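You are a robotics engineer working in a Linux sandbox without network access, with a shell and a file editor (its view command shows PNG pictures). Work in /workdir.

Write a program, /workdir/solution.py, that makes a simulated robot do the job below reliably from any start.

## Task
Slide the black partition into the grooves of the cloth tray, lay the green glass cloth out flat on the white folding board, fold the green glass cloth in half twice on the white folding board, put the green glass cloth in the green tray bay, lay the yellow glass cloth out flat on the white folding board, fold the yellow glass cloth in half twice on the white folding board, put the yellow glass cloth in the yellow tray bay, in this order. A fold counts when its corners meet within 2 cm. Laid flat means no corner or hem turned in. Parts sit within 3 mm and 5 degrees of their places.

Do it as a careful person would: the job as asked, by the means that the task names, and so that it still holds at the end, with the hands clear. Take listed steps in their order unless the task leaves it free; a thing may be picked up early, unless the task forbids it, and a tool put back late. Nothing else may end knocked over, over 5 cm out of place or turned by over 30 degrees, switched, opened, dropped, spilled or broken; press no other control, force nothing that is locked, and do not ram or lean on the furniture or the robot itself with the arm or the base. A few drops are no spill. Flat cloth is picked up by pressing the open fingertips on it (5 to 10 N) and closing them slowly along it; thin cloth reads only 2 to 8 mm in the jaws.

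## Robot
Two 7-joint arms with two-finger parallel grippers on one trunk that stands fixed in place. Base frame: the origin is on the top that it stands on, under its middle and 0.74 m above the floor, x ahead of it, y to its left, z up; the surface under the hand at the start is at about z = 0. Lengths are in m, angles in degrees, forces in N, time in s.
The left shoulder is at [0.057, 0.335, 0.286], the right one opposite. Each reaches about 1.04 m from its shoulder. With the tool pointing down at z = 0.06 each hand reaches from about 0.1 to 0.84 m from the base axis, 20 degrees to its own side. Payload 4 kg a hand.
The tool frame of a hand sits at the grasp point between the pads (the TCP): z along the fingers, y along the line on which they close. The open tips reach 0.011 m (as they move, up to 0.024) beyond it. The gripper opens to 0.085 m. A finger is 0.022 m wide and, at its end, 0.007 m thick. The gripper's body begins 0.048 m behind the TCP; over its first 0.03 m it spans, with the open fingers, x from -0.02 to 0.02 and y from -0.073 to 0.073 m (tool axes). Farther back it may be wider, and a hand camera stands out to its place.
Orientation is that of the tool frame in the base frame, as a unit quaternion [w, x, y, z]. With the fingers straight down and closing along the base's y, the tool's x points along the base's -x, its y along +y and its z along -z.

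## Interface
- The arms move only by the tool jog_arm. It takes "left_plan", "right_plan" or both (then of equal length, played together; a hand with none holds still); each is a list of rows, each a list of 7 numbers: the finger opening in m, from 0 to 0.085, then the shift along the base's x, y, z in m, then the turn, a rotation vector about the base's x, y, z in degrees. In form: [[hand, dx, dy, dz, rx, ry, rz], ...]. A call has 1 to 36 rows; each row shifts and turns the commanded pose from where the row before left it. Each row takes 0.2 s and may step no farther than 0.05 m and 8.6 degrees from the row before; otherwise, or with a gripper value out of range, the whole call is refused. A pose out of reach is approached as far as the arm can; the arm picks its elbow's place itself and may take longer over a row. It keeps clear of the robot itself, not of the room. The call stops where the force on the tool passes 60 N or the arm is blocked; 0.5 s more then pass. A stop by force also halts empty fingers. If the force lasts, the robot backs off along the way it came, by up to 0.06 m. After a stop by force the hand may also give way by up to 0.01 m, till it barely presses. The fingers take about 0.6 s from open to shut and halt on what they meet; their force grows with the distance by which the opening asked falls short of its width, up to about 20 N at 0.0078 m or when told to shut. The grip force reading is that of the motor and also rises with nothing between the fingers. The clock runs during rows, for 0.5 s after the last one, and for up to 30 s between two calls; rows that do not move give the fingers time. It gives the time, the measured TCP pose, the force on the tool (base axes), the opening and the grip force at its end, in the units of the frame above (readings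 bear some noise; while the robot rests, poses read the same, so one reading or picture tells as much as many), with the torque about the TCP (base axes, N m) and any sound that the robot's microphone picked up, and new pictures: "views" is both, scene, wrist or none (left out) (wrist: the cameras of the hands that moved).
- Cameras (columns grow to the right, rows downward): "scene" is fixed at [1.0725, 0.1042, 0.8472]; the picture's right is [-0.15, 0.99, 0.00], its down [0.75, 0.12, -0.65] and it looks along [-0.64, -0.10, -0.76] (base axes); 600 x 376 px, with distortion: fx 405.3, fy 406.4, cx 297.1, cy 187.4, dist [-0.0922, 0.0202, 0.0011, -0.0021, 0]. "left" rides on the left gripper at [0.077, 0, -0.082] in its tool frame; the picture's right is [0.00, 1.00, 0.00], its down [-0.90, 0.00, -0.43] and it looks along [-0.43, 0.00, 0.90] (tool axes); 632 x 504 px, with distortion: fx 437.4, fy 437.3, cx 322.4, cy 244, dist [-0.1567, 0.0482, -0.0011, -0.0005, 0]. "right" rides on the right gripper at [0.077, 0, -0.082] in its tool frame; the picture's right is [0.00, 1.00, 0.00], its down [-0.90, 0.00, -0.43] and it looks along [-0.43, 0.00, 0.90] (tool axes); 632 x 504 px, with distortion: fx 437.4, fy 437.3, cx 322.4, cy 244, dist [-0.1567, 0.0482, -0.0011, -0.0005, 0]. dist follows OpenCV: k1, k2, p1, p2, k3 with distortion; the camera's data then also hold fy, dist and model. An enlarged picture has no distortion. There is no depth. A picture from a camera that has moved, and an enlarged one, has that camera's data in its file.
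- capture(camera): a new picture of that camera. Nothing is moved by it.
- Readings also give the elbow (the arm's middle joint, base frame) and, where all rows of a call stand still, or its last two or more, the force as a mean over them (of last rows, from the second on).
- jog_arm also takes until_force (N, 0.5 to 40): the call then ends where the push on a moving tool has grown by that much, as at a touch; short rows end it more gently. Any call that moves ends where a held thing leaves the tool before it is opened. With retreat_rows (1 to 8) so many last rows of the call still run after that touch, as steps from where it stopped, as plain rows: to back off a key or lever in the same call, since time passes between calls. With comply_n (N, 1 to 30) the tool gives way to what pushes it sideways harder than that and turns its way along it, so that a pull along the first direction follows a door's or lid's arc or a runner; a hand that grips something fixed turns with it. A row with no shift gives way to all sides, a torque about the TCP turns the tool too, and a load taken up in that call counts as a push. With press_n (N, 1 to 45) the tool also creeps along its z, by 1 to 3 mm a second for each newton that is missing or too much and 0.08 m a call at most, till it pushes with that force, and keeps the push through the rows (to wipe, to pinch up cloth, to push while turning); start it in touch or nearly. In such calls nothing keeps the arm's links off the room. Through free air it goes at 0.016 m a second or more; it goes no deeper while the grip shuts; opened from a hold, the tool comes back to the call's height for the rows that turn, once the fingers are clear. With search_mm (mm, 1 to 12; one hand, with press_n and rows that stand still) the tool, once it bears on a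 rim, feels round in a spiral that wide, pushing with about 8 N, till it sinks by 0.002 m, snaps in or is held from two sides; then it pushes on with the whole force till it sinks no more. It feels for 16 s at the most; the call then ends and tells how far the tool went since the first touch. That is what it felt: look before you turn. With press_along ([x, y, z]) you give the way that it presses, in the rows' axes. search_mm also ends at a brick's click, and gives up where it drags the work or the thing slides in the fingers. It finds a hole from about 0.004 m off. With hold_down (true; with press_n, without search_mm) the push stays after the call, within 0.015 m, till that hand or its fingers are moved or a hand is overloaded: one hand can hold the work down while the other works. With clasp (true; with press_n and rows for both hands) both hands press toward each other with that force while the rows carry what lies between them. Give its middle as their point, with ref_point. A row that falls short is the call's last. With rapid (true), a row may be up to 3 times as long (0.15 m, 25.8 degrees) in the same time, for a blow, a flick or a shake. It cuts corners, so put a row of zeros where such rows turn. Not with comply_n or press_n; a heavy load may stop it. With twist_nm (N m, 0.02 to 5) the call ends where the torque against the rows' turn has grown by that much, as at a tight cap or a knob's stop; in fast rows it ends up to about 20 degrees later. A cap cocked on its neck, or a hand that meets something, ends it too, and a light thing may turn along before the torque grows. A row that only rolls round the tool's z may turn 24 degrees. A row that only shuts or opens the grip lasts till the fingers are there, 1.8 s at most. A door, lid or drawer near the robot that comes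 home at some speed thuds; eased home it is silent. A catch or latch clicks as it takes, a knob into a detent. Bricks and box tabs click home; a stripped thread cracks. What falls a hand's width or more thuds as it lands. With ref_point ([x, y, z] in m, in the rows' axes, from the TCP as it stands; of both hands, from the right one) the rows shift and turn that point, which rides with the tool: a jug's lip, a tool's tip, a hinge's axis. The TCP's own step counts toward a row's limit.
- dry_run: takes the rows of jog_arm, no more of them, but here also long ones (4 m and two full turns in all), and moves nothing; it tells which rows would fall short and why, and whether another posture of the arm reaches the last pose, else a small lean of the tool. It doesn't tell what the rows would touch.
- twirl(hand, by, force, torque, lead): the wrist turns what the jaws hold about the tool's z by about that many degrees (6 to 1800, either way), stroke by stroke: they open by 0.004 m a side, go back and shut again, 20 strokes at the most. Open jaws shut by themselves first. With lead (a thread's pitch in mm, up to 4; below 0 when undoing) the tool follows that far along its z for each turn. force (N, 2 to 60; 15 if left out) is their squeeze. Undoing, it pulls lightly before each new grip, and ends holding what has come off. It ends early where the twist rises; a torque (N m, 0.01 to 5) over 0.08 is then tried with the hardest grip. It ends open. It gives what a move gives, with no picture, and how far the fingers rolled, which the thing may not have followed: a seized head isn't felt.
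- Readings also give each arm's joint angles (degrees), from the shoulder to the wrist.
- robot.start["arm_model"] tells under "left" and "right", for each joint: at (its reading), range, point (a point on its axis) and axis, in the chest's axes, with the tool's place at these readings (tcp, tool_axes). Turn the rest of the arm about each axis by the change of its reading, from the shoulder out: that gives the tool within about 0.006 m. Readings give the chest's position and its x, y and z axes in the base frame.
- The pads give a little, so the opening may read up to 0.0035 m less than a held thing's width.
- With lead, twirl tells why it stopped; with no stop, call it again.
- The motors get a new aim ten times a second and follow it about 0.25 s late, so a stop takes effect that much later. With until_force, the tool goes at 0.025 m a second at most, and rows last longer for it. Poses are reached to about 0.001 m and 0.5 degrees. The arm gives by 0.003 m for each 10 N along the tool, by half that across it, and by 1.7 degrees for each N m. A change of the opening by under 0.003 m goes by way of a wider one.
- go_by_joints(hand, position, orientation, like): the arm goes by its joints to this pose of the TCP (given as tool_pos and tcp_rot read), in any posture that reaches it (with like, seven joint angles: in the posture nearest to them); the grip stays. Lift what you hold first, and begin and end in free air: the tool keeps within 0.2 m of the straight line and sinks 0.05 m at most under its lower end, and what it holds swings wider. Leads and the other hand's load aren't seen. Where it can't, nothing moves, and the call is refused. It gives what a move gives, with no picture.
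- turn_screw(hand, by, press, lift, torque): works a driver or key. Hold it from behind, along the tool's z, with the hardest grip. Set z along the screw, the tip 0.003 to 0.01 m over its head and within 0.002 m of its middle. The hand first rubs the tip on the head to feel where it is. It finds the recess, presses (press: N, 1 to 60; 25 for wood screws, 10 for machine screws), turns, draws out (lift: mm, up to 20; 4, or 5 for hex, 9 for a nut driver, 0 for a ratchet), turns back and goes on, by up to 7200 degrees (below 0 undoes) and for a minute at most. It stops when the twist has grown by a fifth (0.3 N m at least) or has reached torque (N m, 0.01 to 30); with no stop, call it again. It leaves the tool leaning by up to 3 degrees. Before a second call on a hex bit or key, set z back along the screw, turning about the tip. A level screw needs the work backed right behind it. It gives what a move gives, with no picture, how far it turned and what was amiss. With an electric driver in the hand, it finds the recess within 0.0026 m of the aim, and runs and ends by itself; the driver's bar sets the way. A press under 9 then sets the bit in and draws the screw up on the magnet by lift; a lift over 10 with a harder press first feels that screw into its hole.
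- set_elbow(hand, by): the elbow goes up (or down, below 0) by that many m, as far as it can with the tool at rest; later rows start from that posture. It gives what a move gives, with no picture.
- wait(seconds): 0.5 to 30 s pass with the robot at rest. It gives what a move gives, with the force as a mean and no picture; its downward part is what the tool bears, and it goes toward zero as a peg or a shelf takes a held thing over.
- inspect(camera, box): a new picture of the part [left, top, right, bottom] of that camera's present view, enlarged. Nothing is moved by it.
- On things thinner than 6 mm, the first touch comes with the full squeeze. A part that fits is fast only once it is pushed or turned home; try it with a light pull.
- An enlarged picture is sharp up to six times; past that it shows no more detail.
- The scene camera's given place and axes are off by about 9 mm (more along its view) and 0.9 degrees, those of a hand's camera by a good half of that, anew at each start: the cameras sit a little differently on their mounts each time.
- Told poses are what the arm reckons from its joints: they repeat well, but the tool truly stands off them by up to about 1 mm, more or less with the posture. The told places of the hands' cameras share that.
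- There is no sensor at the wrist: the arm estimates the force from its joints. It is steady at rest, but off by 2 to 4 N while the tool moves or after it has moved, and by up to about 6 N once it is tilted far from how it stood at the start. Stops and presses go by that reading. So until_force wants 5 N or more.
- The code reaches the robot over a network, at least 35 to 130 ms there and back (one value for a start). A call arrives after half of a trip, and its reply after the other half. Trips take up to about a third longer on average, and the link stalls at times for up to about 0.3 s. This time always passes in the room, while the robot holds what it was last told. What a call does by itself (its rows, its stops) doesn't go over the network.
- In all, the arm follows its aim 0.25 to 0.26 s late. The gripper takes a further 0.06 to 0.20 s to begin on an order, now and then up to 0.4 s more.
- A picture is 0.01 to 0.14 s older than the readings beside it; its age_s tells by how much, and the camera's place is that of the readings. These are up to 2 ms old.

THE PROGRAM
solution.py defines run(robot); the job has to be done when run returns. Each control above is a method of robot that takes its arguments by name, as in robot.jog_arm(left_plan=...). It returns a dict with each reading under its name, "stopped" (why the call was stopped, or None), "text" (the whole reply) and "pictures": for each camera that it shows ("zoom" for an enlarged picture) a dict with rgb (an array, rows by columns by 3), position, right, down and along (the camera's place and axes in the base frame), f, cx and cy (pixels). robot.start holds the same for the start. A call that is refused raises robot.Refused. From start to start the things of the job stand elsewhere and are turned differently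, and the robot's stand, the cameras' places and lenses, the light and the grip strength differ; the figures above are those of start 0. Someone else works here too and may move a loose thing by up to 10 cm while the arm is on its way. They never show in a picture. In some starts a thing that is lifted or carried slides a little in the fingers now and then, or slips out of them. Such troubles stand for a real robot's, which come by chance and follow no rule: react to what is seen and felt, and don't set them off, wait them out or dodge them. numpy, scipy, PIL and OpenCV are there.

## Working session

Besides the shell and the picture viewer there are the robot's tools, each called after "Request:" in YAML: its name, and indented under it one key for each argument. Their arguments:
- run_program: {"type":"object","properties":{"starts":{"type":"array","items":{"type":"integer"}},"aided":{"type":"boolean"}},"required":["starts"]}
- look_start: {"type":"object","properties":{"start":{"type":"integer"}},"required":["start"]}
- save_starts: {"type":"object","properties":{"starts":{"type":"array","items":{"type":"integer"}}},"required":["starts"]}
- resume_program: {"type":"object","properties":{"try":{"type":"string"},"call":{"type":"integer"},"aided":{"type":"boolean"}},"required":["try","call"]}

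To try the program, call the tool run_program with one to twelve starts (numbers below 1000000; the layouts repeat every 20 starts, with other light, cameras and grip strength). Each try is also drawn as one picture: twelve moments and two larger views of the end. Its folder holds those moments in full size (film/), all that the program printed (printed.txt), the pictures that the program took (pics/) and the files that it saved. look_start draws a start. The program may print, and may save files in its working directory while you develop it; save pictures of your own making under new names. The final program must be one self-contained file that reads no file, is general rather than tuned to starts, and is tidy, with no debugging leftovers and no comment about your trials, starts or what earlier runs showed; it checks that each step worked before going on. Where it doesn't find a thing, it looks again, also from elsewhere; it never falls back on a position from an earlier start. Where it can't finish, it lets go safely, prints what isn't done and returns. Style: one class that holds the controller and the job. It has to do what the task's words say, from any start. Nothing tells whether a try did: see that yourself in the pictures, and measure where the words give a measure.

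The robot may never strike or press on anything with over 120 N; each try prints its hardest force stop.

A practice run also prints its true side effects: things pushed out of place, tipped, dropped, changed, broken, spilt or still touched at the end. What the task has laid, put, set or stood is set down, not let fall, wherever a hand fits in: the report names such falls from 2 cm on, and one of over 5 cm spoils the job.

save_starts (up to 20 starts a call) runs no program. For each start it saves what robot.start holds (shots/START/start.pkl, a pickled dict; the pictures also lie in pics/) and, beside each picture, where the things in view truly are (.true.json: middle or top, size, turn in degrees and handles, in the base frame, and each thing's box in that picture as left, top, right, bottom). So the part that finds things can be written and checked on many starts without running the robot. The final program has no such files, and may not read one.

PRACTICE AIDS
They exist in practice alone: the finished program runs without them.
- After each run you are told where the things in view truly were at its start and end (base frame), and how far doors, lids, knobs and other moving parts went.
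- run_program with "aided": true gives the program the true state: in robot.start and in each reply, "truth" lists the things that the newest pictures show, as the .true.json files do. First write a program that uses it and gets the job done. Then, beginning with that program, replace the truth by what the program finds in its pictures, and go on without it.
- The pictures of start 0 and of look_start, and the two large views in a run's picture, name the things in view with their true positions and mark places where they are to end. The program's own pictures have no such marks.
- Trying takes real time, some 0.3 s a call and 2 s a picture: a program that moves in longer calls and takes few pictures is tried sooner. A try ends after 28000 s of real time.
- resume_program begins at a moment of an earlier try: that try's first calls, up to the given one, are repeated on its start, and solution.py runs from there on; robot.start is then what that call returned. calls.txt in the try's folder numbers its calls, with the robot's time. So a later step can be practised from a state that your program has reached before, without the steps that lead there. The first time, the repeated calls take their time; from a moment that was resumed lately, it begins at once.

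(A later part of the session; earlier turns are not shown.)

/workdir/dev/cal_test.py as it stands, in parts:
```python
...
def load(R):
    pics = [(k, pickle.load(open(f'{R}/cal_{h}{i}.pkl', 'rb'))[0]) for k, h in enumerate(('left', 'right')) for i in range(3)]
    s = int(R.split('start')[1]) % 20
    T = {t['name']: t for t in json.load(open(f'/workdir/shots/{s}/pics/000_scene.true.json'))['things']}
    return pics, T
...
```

View /workdir/pics/m.png

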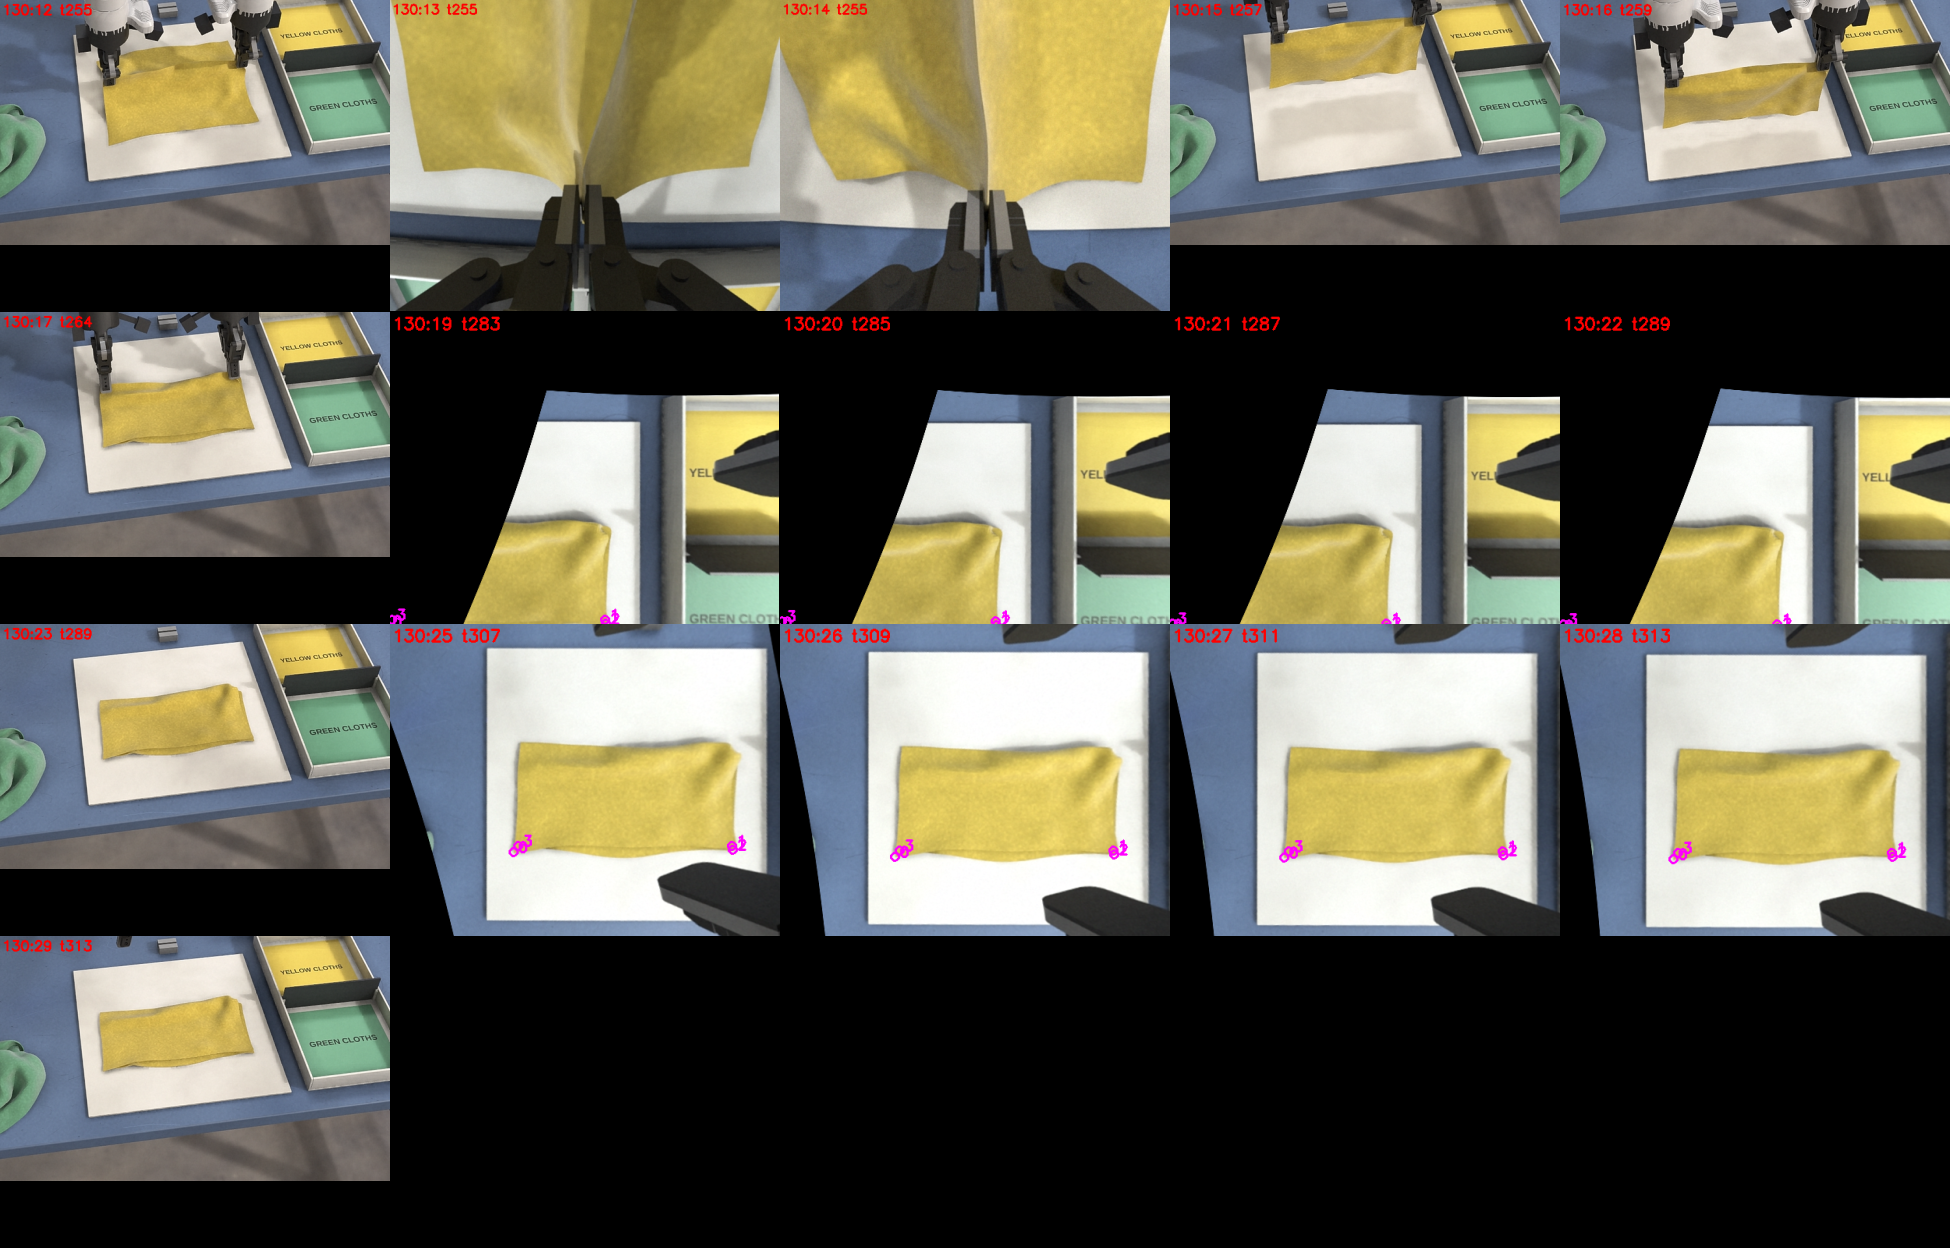

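```bash
cd /workdir/dev; awk '/t=25[0-9]|t=26[0-9]|t=27[0-9]|t=28[0-3]/' /workdir/runs/042_start130/log.txt | grep -E "jog|STRAI|joints" | sed -E "s/'F', \[[^]]*\], //g; s/'el'/el/g" | cut -c1-330; python3 - <<'E'
import pickle
st=pickle.load(open('/workdir/shots/0/start.pkl','rb')); print(st['arm_model']['left']['range'])
E
```

```text
[68 t=250.2]   jog 6 {'press_n': 6.0} ('l', [0.48, 0.233, 0.031, 91.783, 0.329, -0.319], 'o', 0.0151, 'j', [8, 39, -5, 109, 6, 30, 69], el, [0.33, 0.3, 0.61]) ('r', [0.487, -0.017, 0.031, -88.217, 0.399, 0.411], 'o', 0.0151, 'j', [35, 47, -1, 89, 1, 42, 54], el, [0.32, -0.15, 0.57])
[71 t=251.0]   jog 1 {} ('l', [0.479, 0.234, 0.031, 91.783, 0.167, -0.322], 'o', 0.0148, 'j', [8, 39, -5, 109, 6, 30, 69], el, [0.33, 0.3, 0.61]) ('r', [0.487, -0.018, 0.032, -88.217, 0.239, 0.247], 'o', 0.0151, 'j', [35, 47, -1, 88, 1, 43, 54], el, [0.32, -0.15, 0.57])
[79 t=252.4]   jog 1 {} ('l', [0.479, 0.233, 0.032, 91.783, 0.167, -0.322], 'o', 0.0024, 'j', [8, 39, -5, 109, 6, 30, 69], el, [0.33, 0.3, 0.61]) ('r', [0.486, -0.019, 0.031, -88.217, 0.085, -0.242], 'o', 0.0024, 'j', [35, 47, -1, 88, 1, 43, 54], el, [0.32, -0.15, 0.57])
[88 t=253.6]   jog 3 {} ('l', [0.479, 0.233, 0.052, 91.783, 0.167, -0.322], 'o', 0.0024, 'j', [8, 37, -6, 108, 6, 33, 69], el, [0.31, 0.3, 0.62]) ('r', [0.487, -0.018, 0.05, -88.217, 0.085, -0.242], 'o', 0.0024, 'j', [35, 46, -1, 88, 1, 46, 54], el, [0.31, -0.16, 0.58])
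[94 t=254.9]   jog 3 {} ('l', [0.479, 0.233, 0.076, 91.783, -0.239, -0.247], 'o', 0.0024, 'j', [7, 34, -7, 107, 6, 38, 69], el, [0.3, 0.3, 0.63]) ('r', [0.487, -0.018, 0.076, -88.217, 0.247, -0.239], 'o', 0.0024, 'j', [35, 43, -1, 87, 1, 49, 54], el, [0.3, -0.17, 0.59])
[110 t=257.1]   jog 6 {} ('l', [0.479, 0.233, 0.19, 91.783, 0.085, -0.242], 'o', 0.0024, 'j', [5, 23, -9, 99, 4, 56, 71], el, [0.23, 0.32, 0.67]) ('r', [0.487, -0.018, 0.19, -88.217, -0.082, 0.08], 'o', 0.0024, 'j', [34, 35, -3, 79, 1, 65, 54], el, [0.26, -0.2, 0.63])
[118 t=258.9]   jog 5 {} ('l', [0.585, 0.23, 0.19, 90.486, -0.163, 0.161], 'o', 0.0024, 'j', [5, 36, -8, 77, 5, 66, 74], el, [0.31, 0.31, 0.62]) ('r', [0.585, -0.022, 0.189, -89.838, -0.081, 0.081], 'o', 0.0024, 'j', [29, 46, -2, 58, 1, 75, 59], el, [0.33, -0.19, 0.58])
[148 t=263.8]   jog 21 {} ('l', [0.438, 0.23, 0.038, 90.167, 27.476, 2.33], 'o', 0.0024, 'j', [44, 37, 26, 142, 4, -21, 58], el, [0.25, 0.15, 0.62]) ('r', [0.436, -0.022, 0.036, -90.085, 35.051, -0.026], 'o', 0.0024, 'j', [86, 49, 41, 123, 9, -3, 19], el, [0.09, -0.01, 0.55])
[157 t=265.4]   jog 2 {} ('l', [0.438, 0.23, 0.038, 90.167, 27.476, 2.33], 'o', 0.0163, 'j', [44, 37, 25, 142, 4, -21, 58], el, [0.25, 0.15, 0.62]) ('r', [0.436, -0.022, 0.036, -90.085, 34.897, -0.026], 'o', 0.0163, 'j', [86, 49, 41, 123, 9, -3, 19], el, [0.09, -0.01, 0.55])
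[178 t=271.9]   jog 5 {} ('l', [0.398, 0.23, 0.098, 90.167, 27.397, 2.412], 'o', 0.0163, 'j', [-20, 63, -90, 143, -84, -85, 144], el, [0.4, 0.47, 0.48]) ('r', [0.395, -0.022, 0.096, -90.0, 34.795, -0.082], 'o', 0.0163, 'j', [96, 40, 48, 126, 9, 5, 19], el, [0.04, -0.05, 0.6])
[183 t=274.1]   jog 11 {'rapid': True} ('r', [0.386, -0.121, 0.184, -89.75, 26.48, 0.385], 'o', 0.0163, 'j', [92, 13, 53, 130, 16, 21, 34], el, [0.06, -0.23, 0.69]) ('l', [0.39, 0.196, 0.221, 69.898, 19.906, 1.684], 'o', 0.0848, 'j', [-14, 72, -125, 124, -107, -117, 175], el, [0.44, 0.44, 0.42])
[184 t=274.9]   jog 13 {} ('r', [0.384, -0.148, 0.192, -89.751, 23.922, 0.46], 'o', 0.0163, 'j', [87, 8, 52, 130, 16, 25, 39], el, [0.07, -0.26, 0.7]) ('l', [0.389, 0.196, 0.222, 69.898, 20.119, 1.976], 'o', 0.0848, 'j', [-13, 71, -125, 124, -107, -117, 175], el, [0.44, 0.44, 0.42])
[185 t=274.9] STRAIGHTEN set r
[185 t=274.9] joints [ 87   8  52 130  16  25  39] -> [ 87   9  52 130  16  25  39] 275.8
[196 t=275.8] STRAIGHTEN go_ r
[196 t=275.8] joints [ 87   9  52 130  16  25  39] -> [-55   6 -42 110   5  64 100] 283.2
[[-175.0, 175.0], [-126.0, 126.0], [-175.0, 175.0], [2.0, 145.0], [-175.0, 175.0], [-117.0, 117.0], [-175.0, 175.0]]
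```

```bash
cd /workdir/dev && wc -l p*.py hooks.py r3.py && cat p0_head.py p1_motion.py
```

```text
  108 p0_head.py
  129 p1_motion.py
  274 p2_see.py
  195 p3_part.py
  147 p4_clothsee.py
  127 p5_clothmove.py
  196 p6_flat.py
   81 p7_fold.py
   53 p8_job.py
   18 pick.py
   30 pinches.py
   11 pl.py
  108 hooks.py
   45 r3.py
 1522 total
"""Fits the partition into the cloth tray, then lays out, folds and stores two glass cloths."""
import contextlib
import itertools
from types import SimpleNamespace

import cv2
import numpy as np
from scipy.ndimage import gaussian_filter1d, minimum_filter1d
from scipy.optimize import least_squares
from scipy.spatial.transform import Rotation

HANDS = ("left", "right")
SIDE = {"left": 1, "right": -1}
OTHER = {"left": "right", "right": "left"}
UP = np.array([0.0, 0.0, 1.0])
FINGERS_DOWN = Rotation.from_quat([0, 1, 0, 0])

OPEN = 0.085                                  # widest opening of the jaws
CAMERA = np.array([0.077, 0.0, -0.082])       # a hand's camera in its tool frame
WRIST = 0.3095                                # from the wrist's centre to the TCP
REACH = (0.275, 0.705)                        # nearest and farthest that the wrist is sent from its shoulder
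YAW_RANGE = (-5.0, 275.0)                     # turns that suit the left wrist; mirrored for the right
REST_JOINTS = np.array([-45, 15, -45, 112, 12, 60, 80])
GIVE = 0.0003                                 # m for each N along the tool

BOARD = (0.346, 0.356, 0.005)                 # size along its x and y, height of its top
TRAY = (0.38, 0.2, 0.036)
TRAY_FLOOR, TRAY_WALL = 0.004, 0.004
BAY_OFFSET = 0.094                            # from the grooves to the middle of a bay
LABEL = (0.16, 0.17)                          # the coloured floor of a bay
PARTITION = (0.003, 0.19, 0.06)
STAND = (0.03, 0.04)
CLOTH = 0.274                                 # side of a cloth
BITE = 0.052                                  # opening from which cloth is pinched up
TABLE = (0.05, 0.85, -0.6, 0.75)              # where things are looked for: x from, to, y from, to


class ClothJob:
    """The two-arm controller, its picture processing and the job."""

    def __init__(self, robot):
        self.robot = robot
        self.now = robot.start
        self.grip = {h: float(np.clip(self.now[h + "_opening"], 0, OPEN)) for h in HANDS}
        self.pressed = {h: 0.0 for h in HANDS}
        self.load = {h: None for h in HANDS}
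        self.mount = {camera: np.zeros(6) for camera in (*HANDS, "scene")}
        self.shoulder = {h: np.add(self.now["chest position"], robot.start["arm_model"][h]["point"][1]) for h in HANDS}
        self.board = self.tray = self.stand = self.edge = None

    # ---------------------------------------------------------------- geometry

    @staticmethod
    def unit(v):
        return np.asarray(v, float) / max(np.linalg.norm(v), 1e-9)

    @staticmethod
    def way(degrees):
        """Level unit vector with this heading."""
        return np.array([np.cos(np.radians(degrees)), np.sin(np.radians(degrees))])

    @staticmethod
    def heading(v):
        return float(np.degrees(np.arctan2(v[1], v[0])))

    @staticmethod
    def wrap(degrees, period=360.0):
        return (degrees + period / 2) % period - period / 2

    @classmethod
    def at(cls, frame, x, y, z=None):
        """Base position of a point given in a level frame (x, y, heading)."""
        xy = np.array(frame[:2]) + x * cls.way(frame[2]) + y * cls.way(frame[2] + 90)
        return xy if z is None else np.append(xy, z)

    @classmethod
    def rectangle(cls, frame, size, z=None):
        """The corners, counterclockwise, of a level rectangle round a frame."""
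        return np.array([cls.at(frame, sx * size[0] / 2, sy * size[1] / 2, z) for sx, sy in ((1, -1), (1, 1), (-1, 1), (-1, -1))])

    @classmethod
    def within(cls, frame, points):
        """Level base positions expressed in a frame (x, y, heading)."""
        d = np.asarray(points)[..., :2] - frame[:2]
        return np.stack([d @ cls.way(frame[2]), d @ cls.way(frame[2] + 90)], -1)

    @staticmethod
    def pose(position, yaw, lean=(0.0, 0.0)):
        """A tool pose: position, turn about the vertical, and the degrees by which the fingers lean to x and y."""
        return np.array([*position, yaw, *lean], float)

    @staticmethod
    def attitude(pose):
        lean = Rotation.from_rotvec([pose[5], -pose[4], 0], degrees=True)
        return lean * Rotation.from_euler("z", pose[3], degrees=True) * FINGERS_DOWN

    @classmethod
    def as_pose(cls, position, attitude, rough_yaw):
        along = attitude.apply(UP)
        lean = cls.unit(along[:2]) * np.degrees(np.arctan2(np.hypot(*along[:2]), -along[2]))
        upright = Rotation.from_rotvec([lean[1], -lean[0], 0], degrees=True).inv() * attitude
        return cls.pose(position, rough_yaw + cls.wrap(cls.heading(upright.apply([-1, 0, 0])) - rough_yaw), lean)

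    @staticmethod
    def tip_length(opening):
        """How far the fingertips reach beyond the TCP."""
        return 0.0248 - 1.9 * opening ** 2

    # ---------------------------------------------------------------- moving

    def where(self, hand):
        """The measured pose, its yaw unwound by the readings of the wrist's two rolling joints."""
        (w, x, y, z), joints = self.now[hand + "_tcp_rot"], self.now[hand + "_joint angles"]
        rough = SIDE[hand] * (160 - joints[4] - joints[6])
        return self.as_pose(self.now[hand + "_tool_pos"], Rotation.from_quat([x, y, z, w]), rough)

    def force(self, hand):
        return np.array(self.now[hand + "_ft_force"], float)

    def holds(self, hand):
        return self.grip[hand] == 0 and self.now[hand + "_opening"] > 0.0014

    def is_at(self, hand, pose):
        now = self.where(hand)
        return np.linalg.norm(now[:3] - pose[:3]) < 0.008 and (self.attitude(now) * self.attitude(pose).inv()).magnitude() < 0.08

    def yaws(self, hand, yaw, period=180.0):
        """The yaws that this wrist can take and that equal this one but for whole periods."""
        options = self.wrap(yaw, period) + period * np.arange(-3, 4)
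        return [y for y in options if YAW_RANGE[0] <= SIDE[hand] * y <= YAW_RANGE[1]]

    def stretch(self, hand, pose):
        """Distance from the shoulder to the wrist at this pose."""
        return np.linalg.norm(pose[:3] - WRIST * self.attitude(pose).apply(UP) - self.shoulder[hand])

    def in_reach(self, hand, pose, way=None):
        """This pose, leaned (in line with the shoulder, or along a given line) as far as the reach demands."""
        outward = self.unit(pose[:2] - self.shoulder[hand][:2])
        way = outward if way is None else way * np.sign(way @ outward + 1e-9)
        pose = pose.copy()
        while self.stretch(hand, pose) > REACH[1] and np.hypot(*pose[4:]) < 50:
            pose[4:] += way
        while self.stretch(hand, pose) < REACH[0] and pose[4:] @ way > -30:
            pose[4:] -= way
        return pose

    def tips(self, hand):
        """Where the fingertips are."""
        pose = self.where(hand)
        return pose[:3] + self.tip_length(self.grip[hand]) * self.attitude(pose).apply(UP)

    def by_tips(self, hand, tips, yaw, lean=(0.0, 0.0), way=None):
        """The pose, in reach, that brings the lowest edge of the fingertips to this place."""
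        length = self.tip_length(self.grip[hand])
        pose = self.in_reach(hand, self.pose(tips + length * UP, yaw, lean), way)
        across, _, along = self.attitude(pose).as_matrix().T
        pose[:3] = tips - length * along + 0.01 * abs(across[2]) * UP
        return pose

    def jog(self, plans, **options):
        """Plays rows of any number; tells whether all of them ran."""
        for first in range(0, len(next(iter(plans.values()))), 36):
            rows = {h + "_plan": np.array(plan[first:first + 36], float).tolist() for h, plan in plans.items()}
            self.now = self.robot.jog_arm(**rows, **options)
            if self.now["stopped"]:
                return False
        return True

    def move(self, routes, step=0.045, turn=8.0, rest=0, **options):
        """Takes one or both hands through their lists of poses, in step with each other; tells whether they got there."""
        last = {h: self.where(h) for h in routes}
        for h in routes:
            last[h][:3] += GIVE * self.pressed[h] * self.attitude(last[h]).apply(UP)
            self.pressed[h] = 0.0
        plans = {h: [] for h in routes}
        for goals in zip(*routes.values()):
            legs = {h: goal - last[h] for h, goal in zip(routes, goals)}
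            count = max(max(np.linalg.norm(d[:3]) / step, (abs(d[3]) + np.hypot(*d[4:])) / turn) for d in legs.values())
            count = max(1, int(np.ceil(count)))
            for h, leg in legs.items():
                for _ in range(count):
                    goal = last[h] + leg / count
                    roll = (self.attitude(goal) * self.attitude(last[h]).inv()).as_rotvec(degrees=True)
                    plans[h].append([self.grip[h], *leg[:3] / count, *roll])
                    last[h] = goal
        for h in routes:
            plans[h] += [[self.grip[h]] + [0] * 6] * rest
        return self.jog(plans, **options) and all(self.is_at(h, route[-1]) for h, route in routes.items())

    def travel(self, goals, height=0.16, rest=1):
        """Brings empty hands to these poses, clear of all that is on the table; an idle hand goes aside meanwhile."""
        idle = [h for h in HANDS if h not in goals and not self.load[h]]
        goals = {**{h: self.rest_pose(h) for h in idle if not self.is_at(h, self.rest_pose(h))}, **goals}
        routes = {}
        for h, goal in goals.items():
            rise, over = self.where(h), goal.copy()
            rise[2], over[2] = max(rise[2], height), max(over[2], height)
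            routes[h] = [self.in_reach(h, rise), self.in_reach(h, over), goal]
        for k in (2, 0):
            if all(np.allclose(r[k], r[1] if k else self.where(h), atol=1e-3) for h, r in routes.items()):
                routes = {h: r[:k] + r[k + 1:] for h, r in routes.items()}
        arrived = (not routes or self.move(routes, step=0.07, turn=15.0, rest=rest, rapid=True)
                   or self.move({h: [goal] for h, goal in goals.items()}, rest=rest))
        for h in idle:
            self.straighten(h)
        return arrived

    def park(self):
        self.travel({}, rest=0)

    def rest_pose(self, hand):
        return self.pose((0.36, SIDE[hand] * 0.42, 0.26), SIDE[hand] * 90)

    def straighten(self, hand):
        """Puts a resting arm right if its elbow has sunk or swung inward, or if its joints have wound up."""
        pose, elbow = self.rest_pose(hand), self.now[hand + "_elbow"]
        if SIDE[hand] * elbow[1] < 0.27 or elbow[2] < 0.65:
            self.now = self.robot.set_elbow(hand=hand, by=0.2)
        if self.is_at(hand, pose) and np.all(np.abs(self.now[hand + "_joint angles"] - REST_JOINTS) < (75, 60, 75, 60, 75, 55, 90)):
            return
        x, y, z, w = self.attitude(pose).as_quat()
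        with contextlib.suppress(self.robot.Refused):
            self.now = self.robot.go_by_joints(hand=hand, position=pose[:3].tolist(), orientation=[w, x, y, z], like=REST_JOINTS.tolist())

    def set_grip(self, hands, opening, rows=2):
        for h in hands:
            self.grip[h] = opening
        self.jog({h: [[opening] + [0] * 6] * rows for h in hands})

    def lift(self, hands, by, step=0.025, **options):
        return self.move({h: [self.where(h) + [0, 0, by, 0, 0, 0]] for h in hands}, step=step, **options)

    def let_go(self, hands, opening):
        self.set_grip(hands, opening)
        self.load.update({h: None for h in hands})
        self.lift(hands, 0.07)
```

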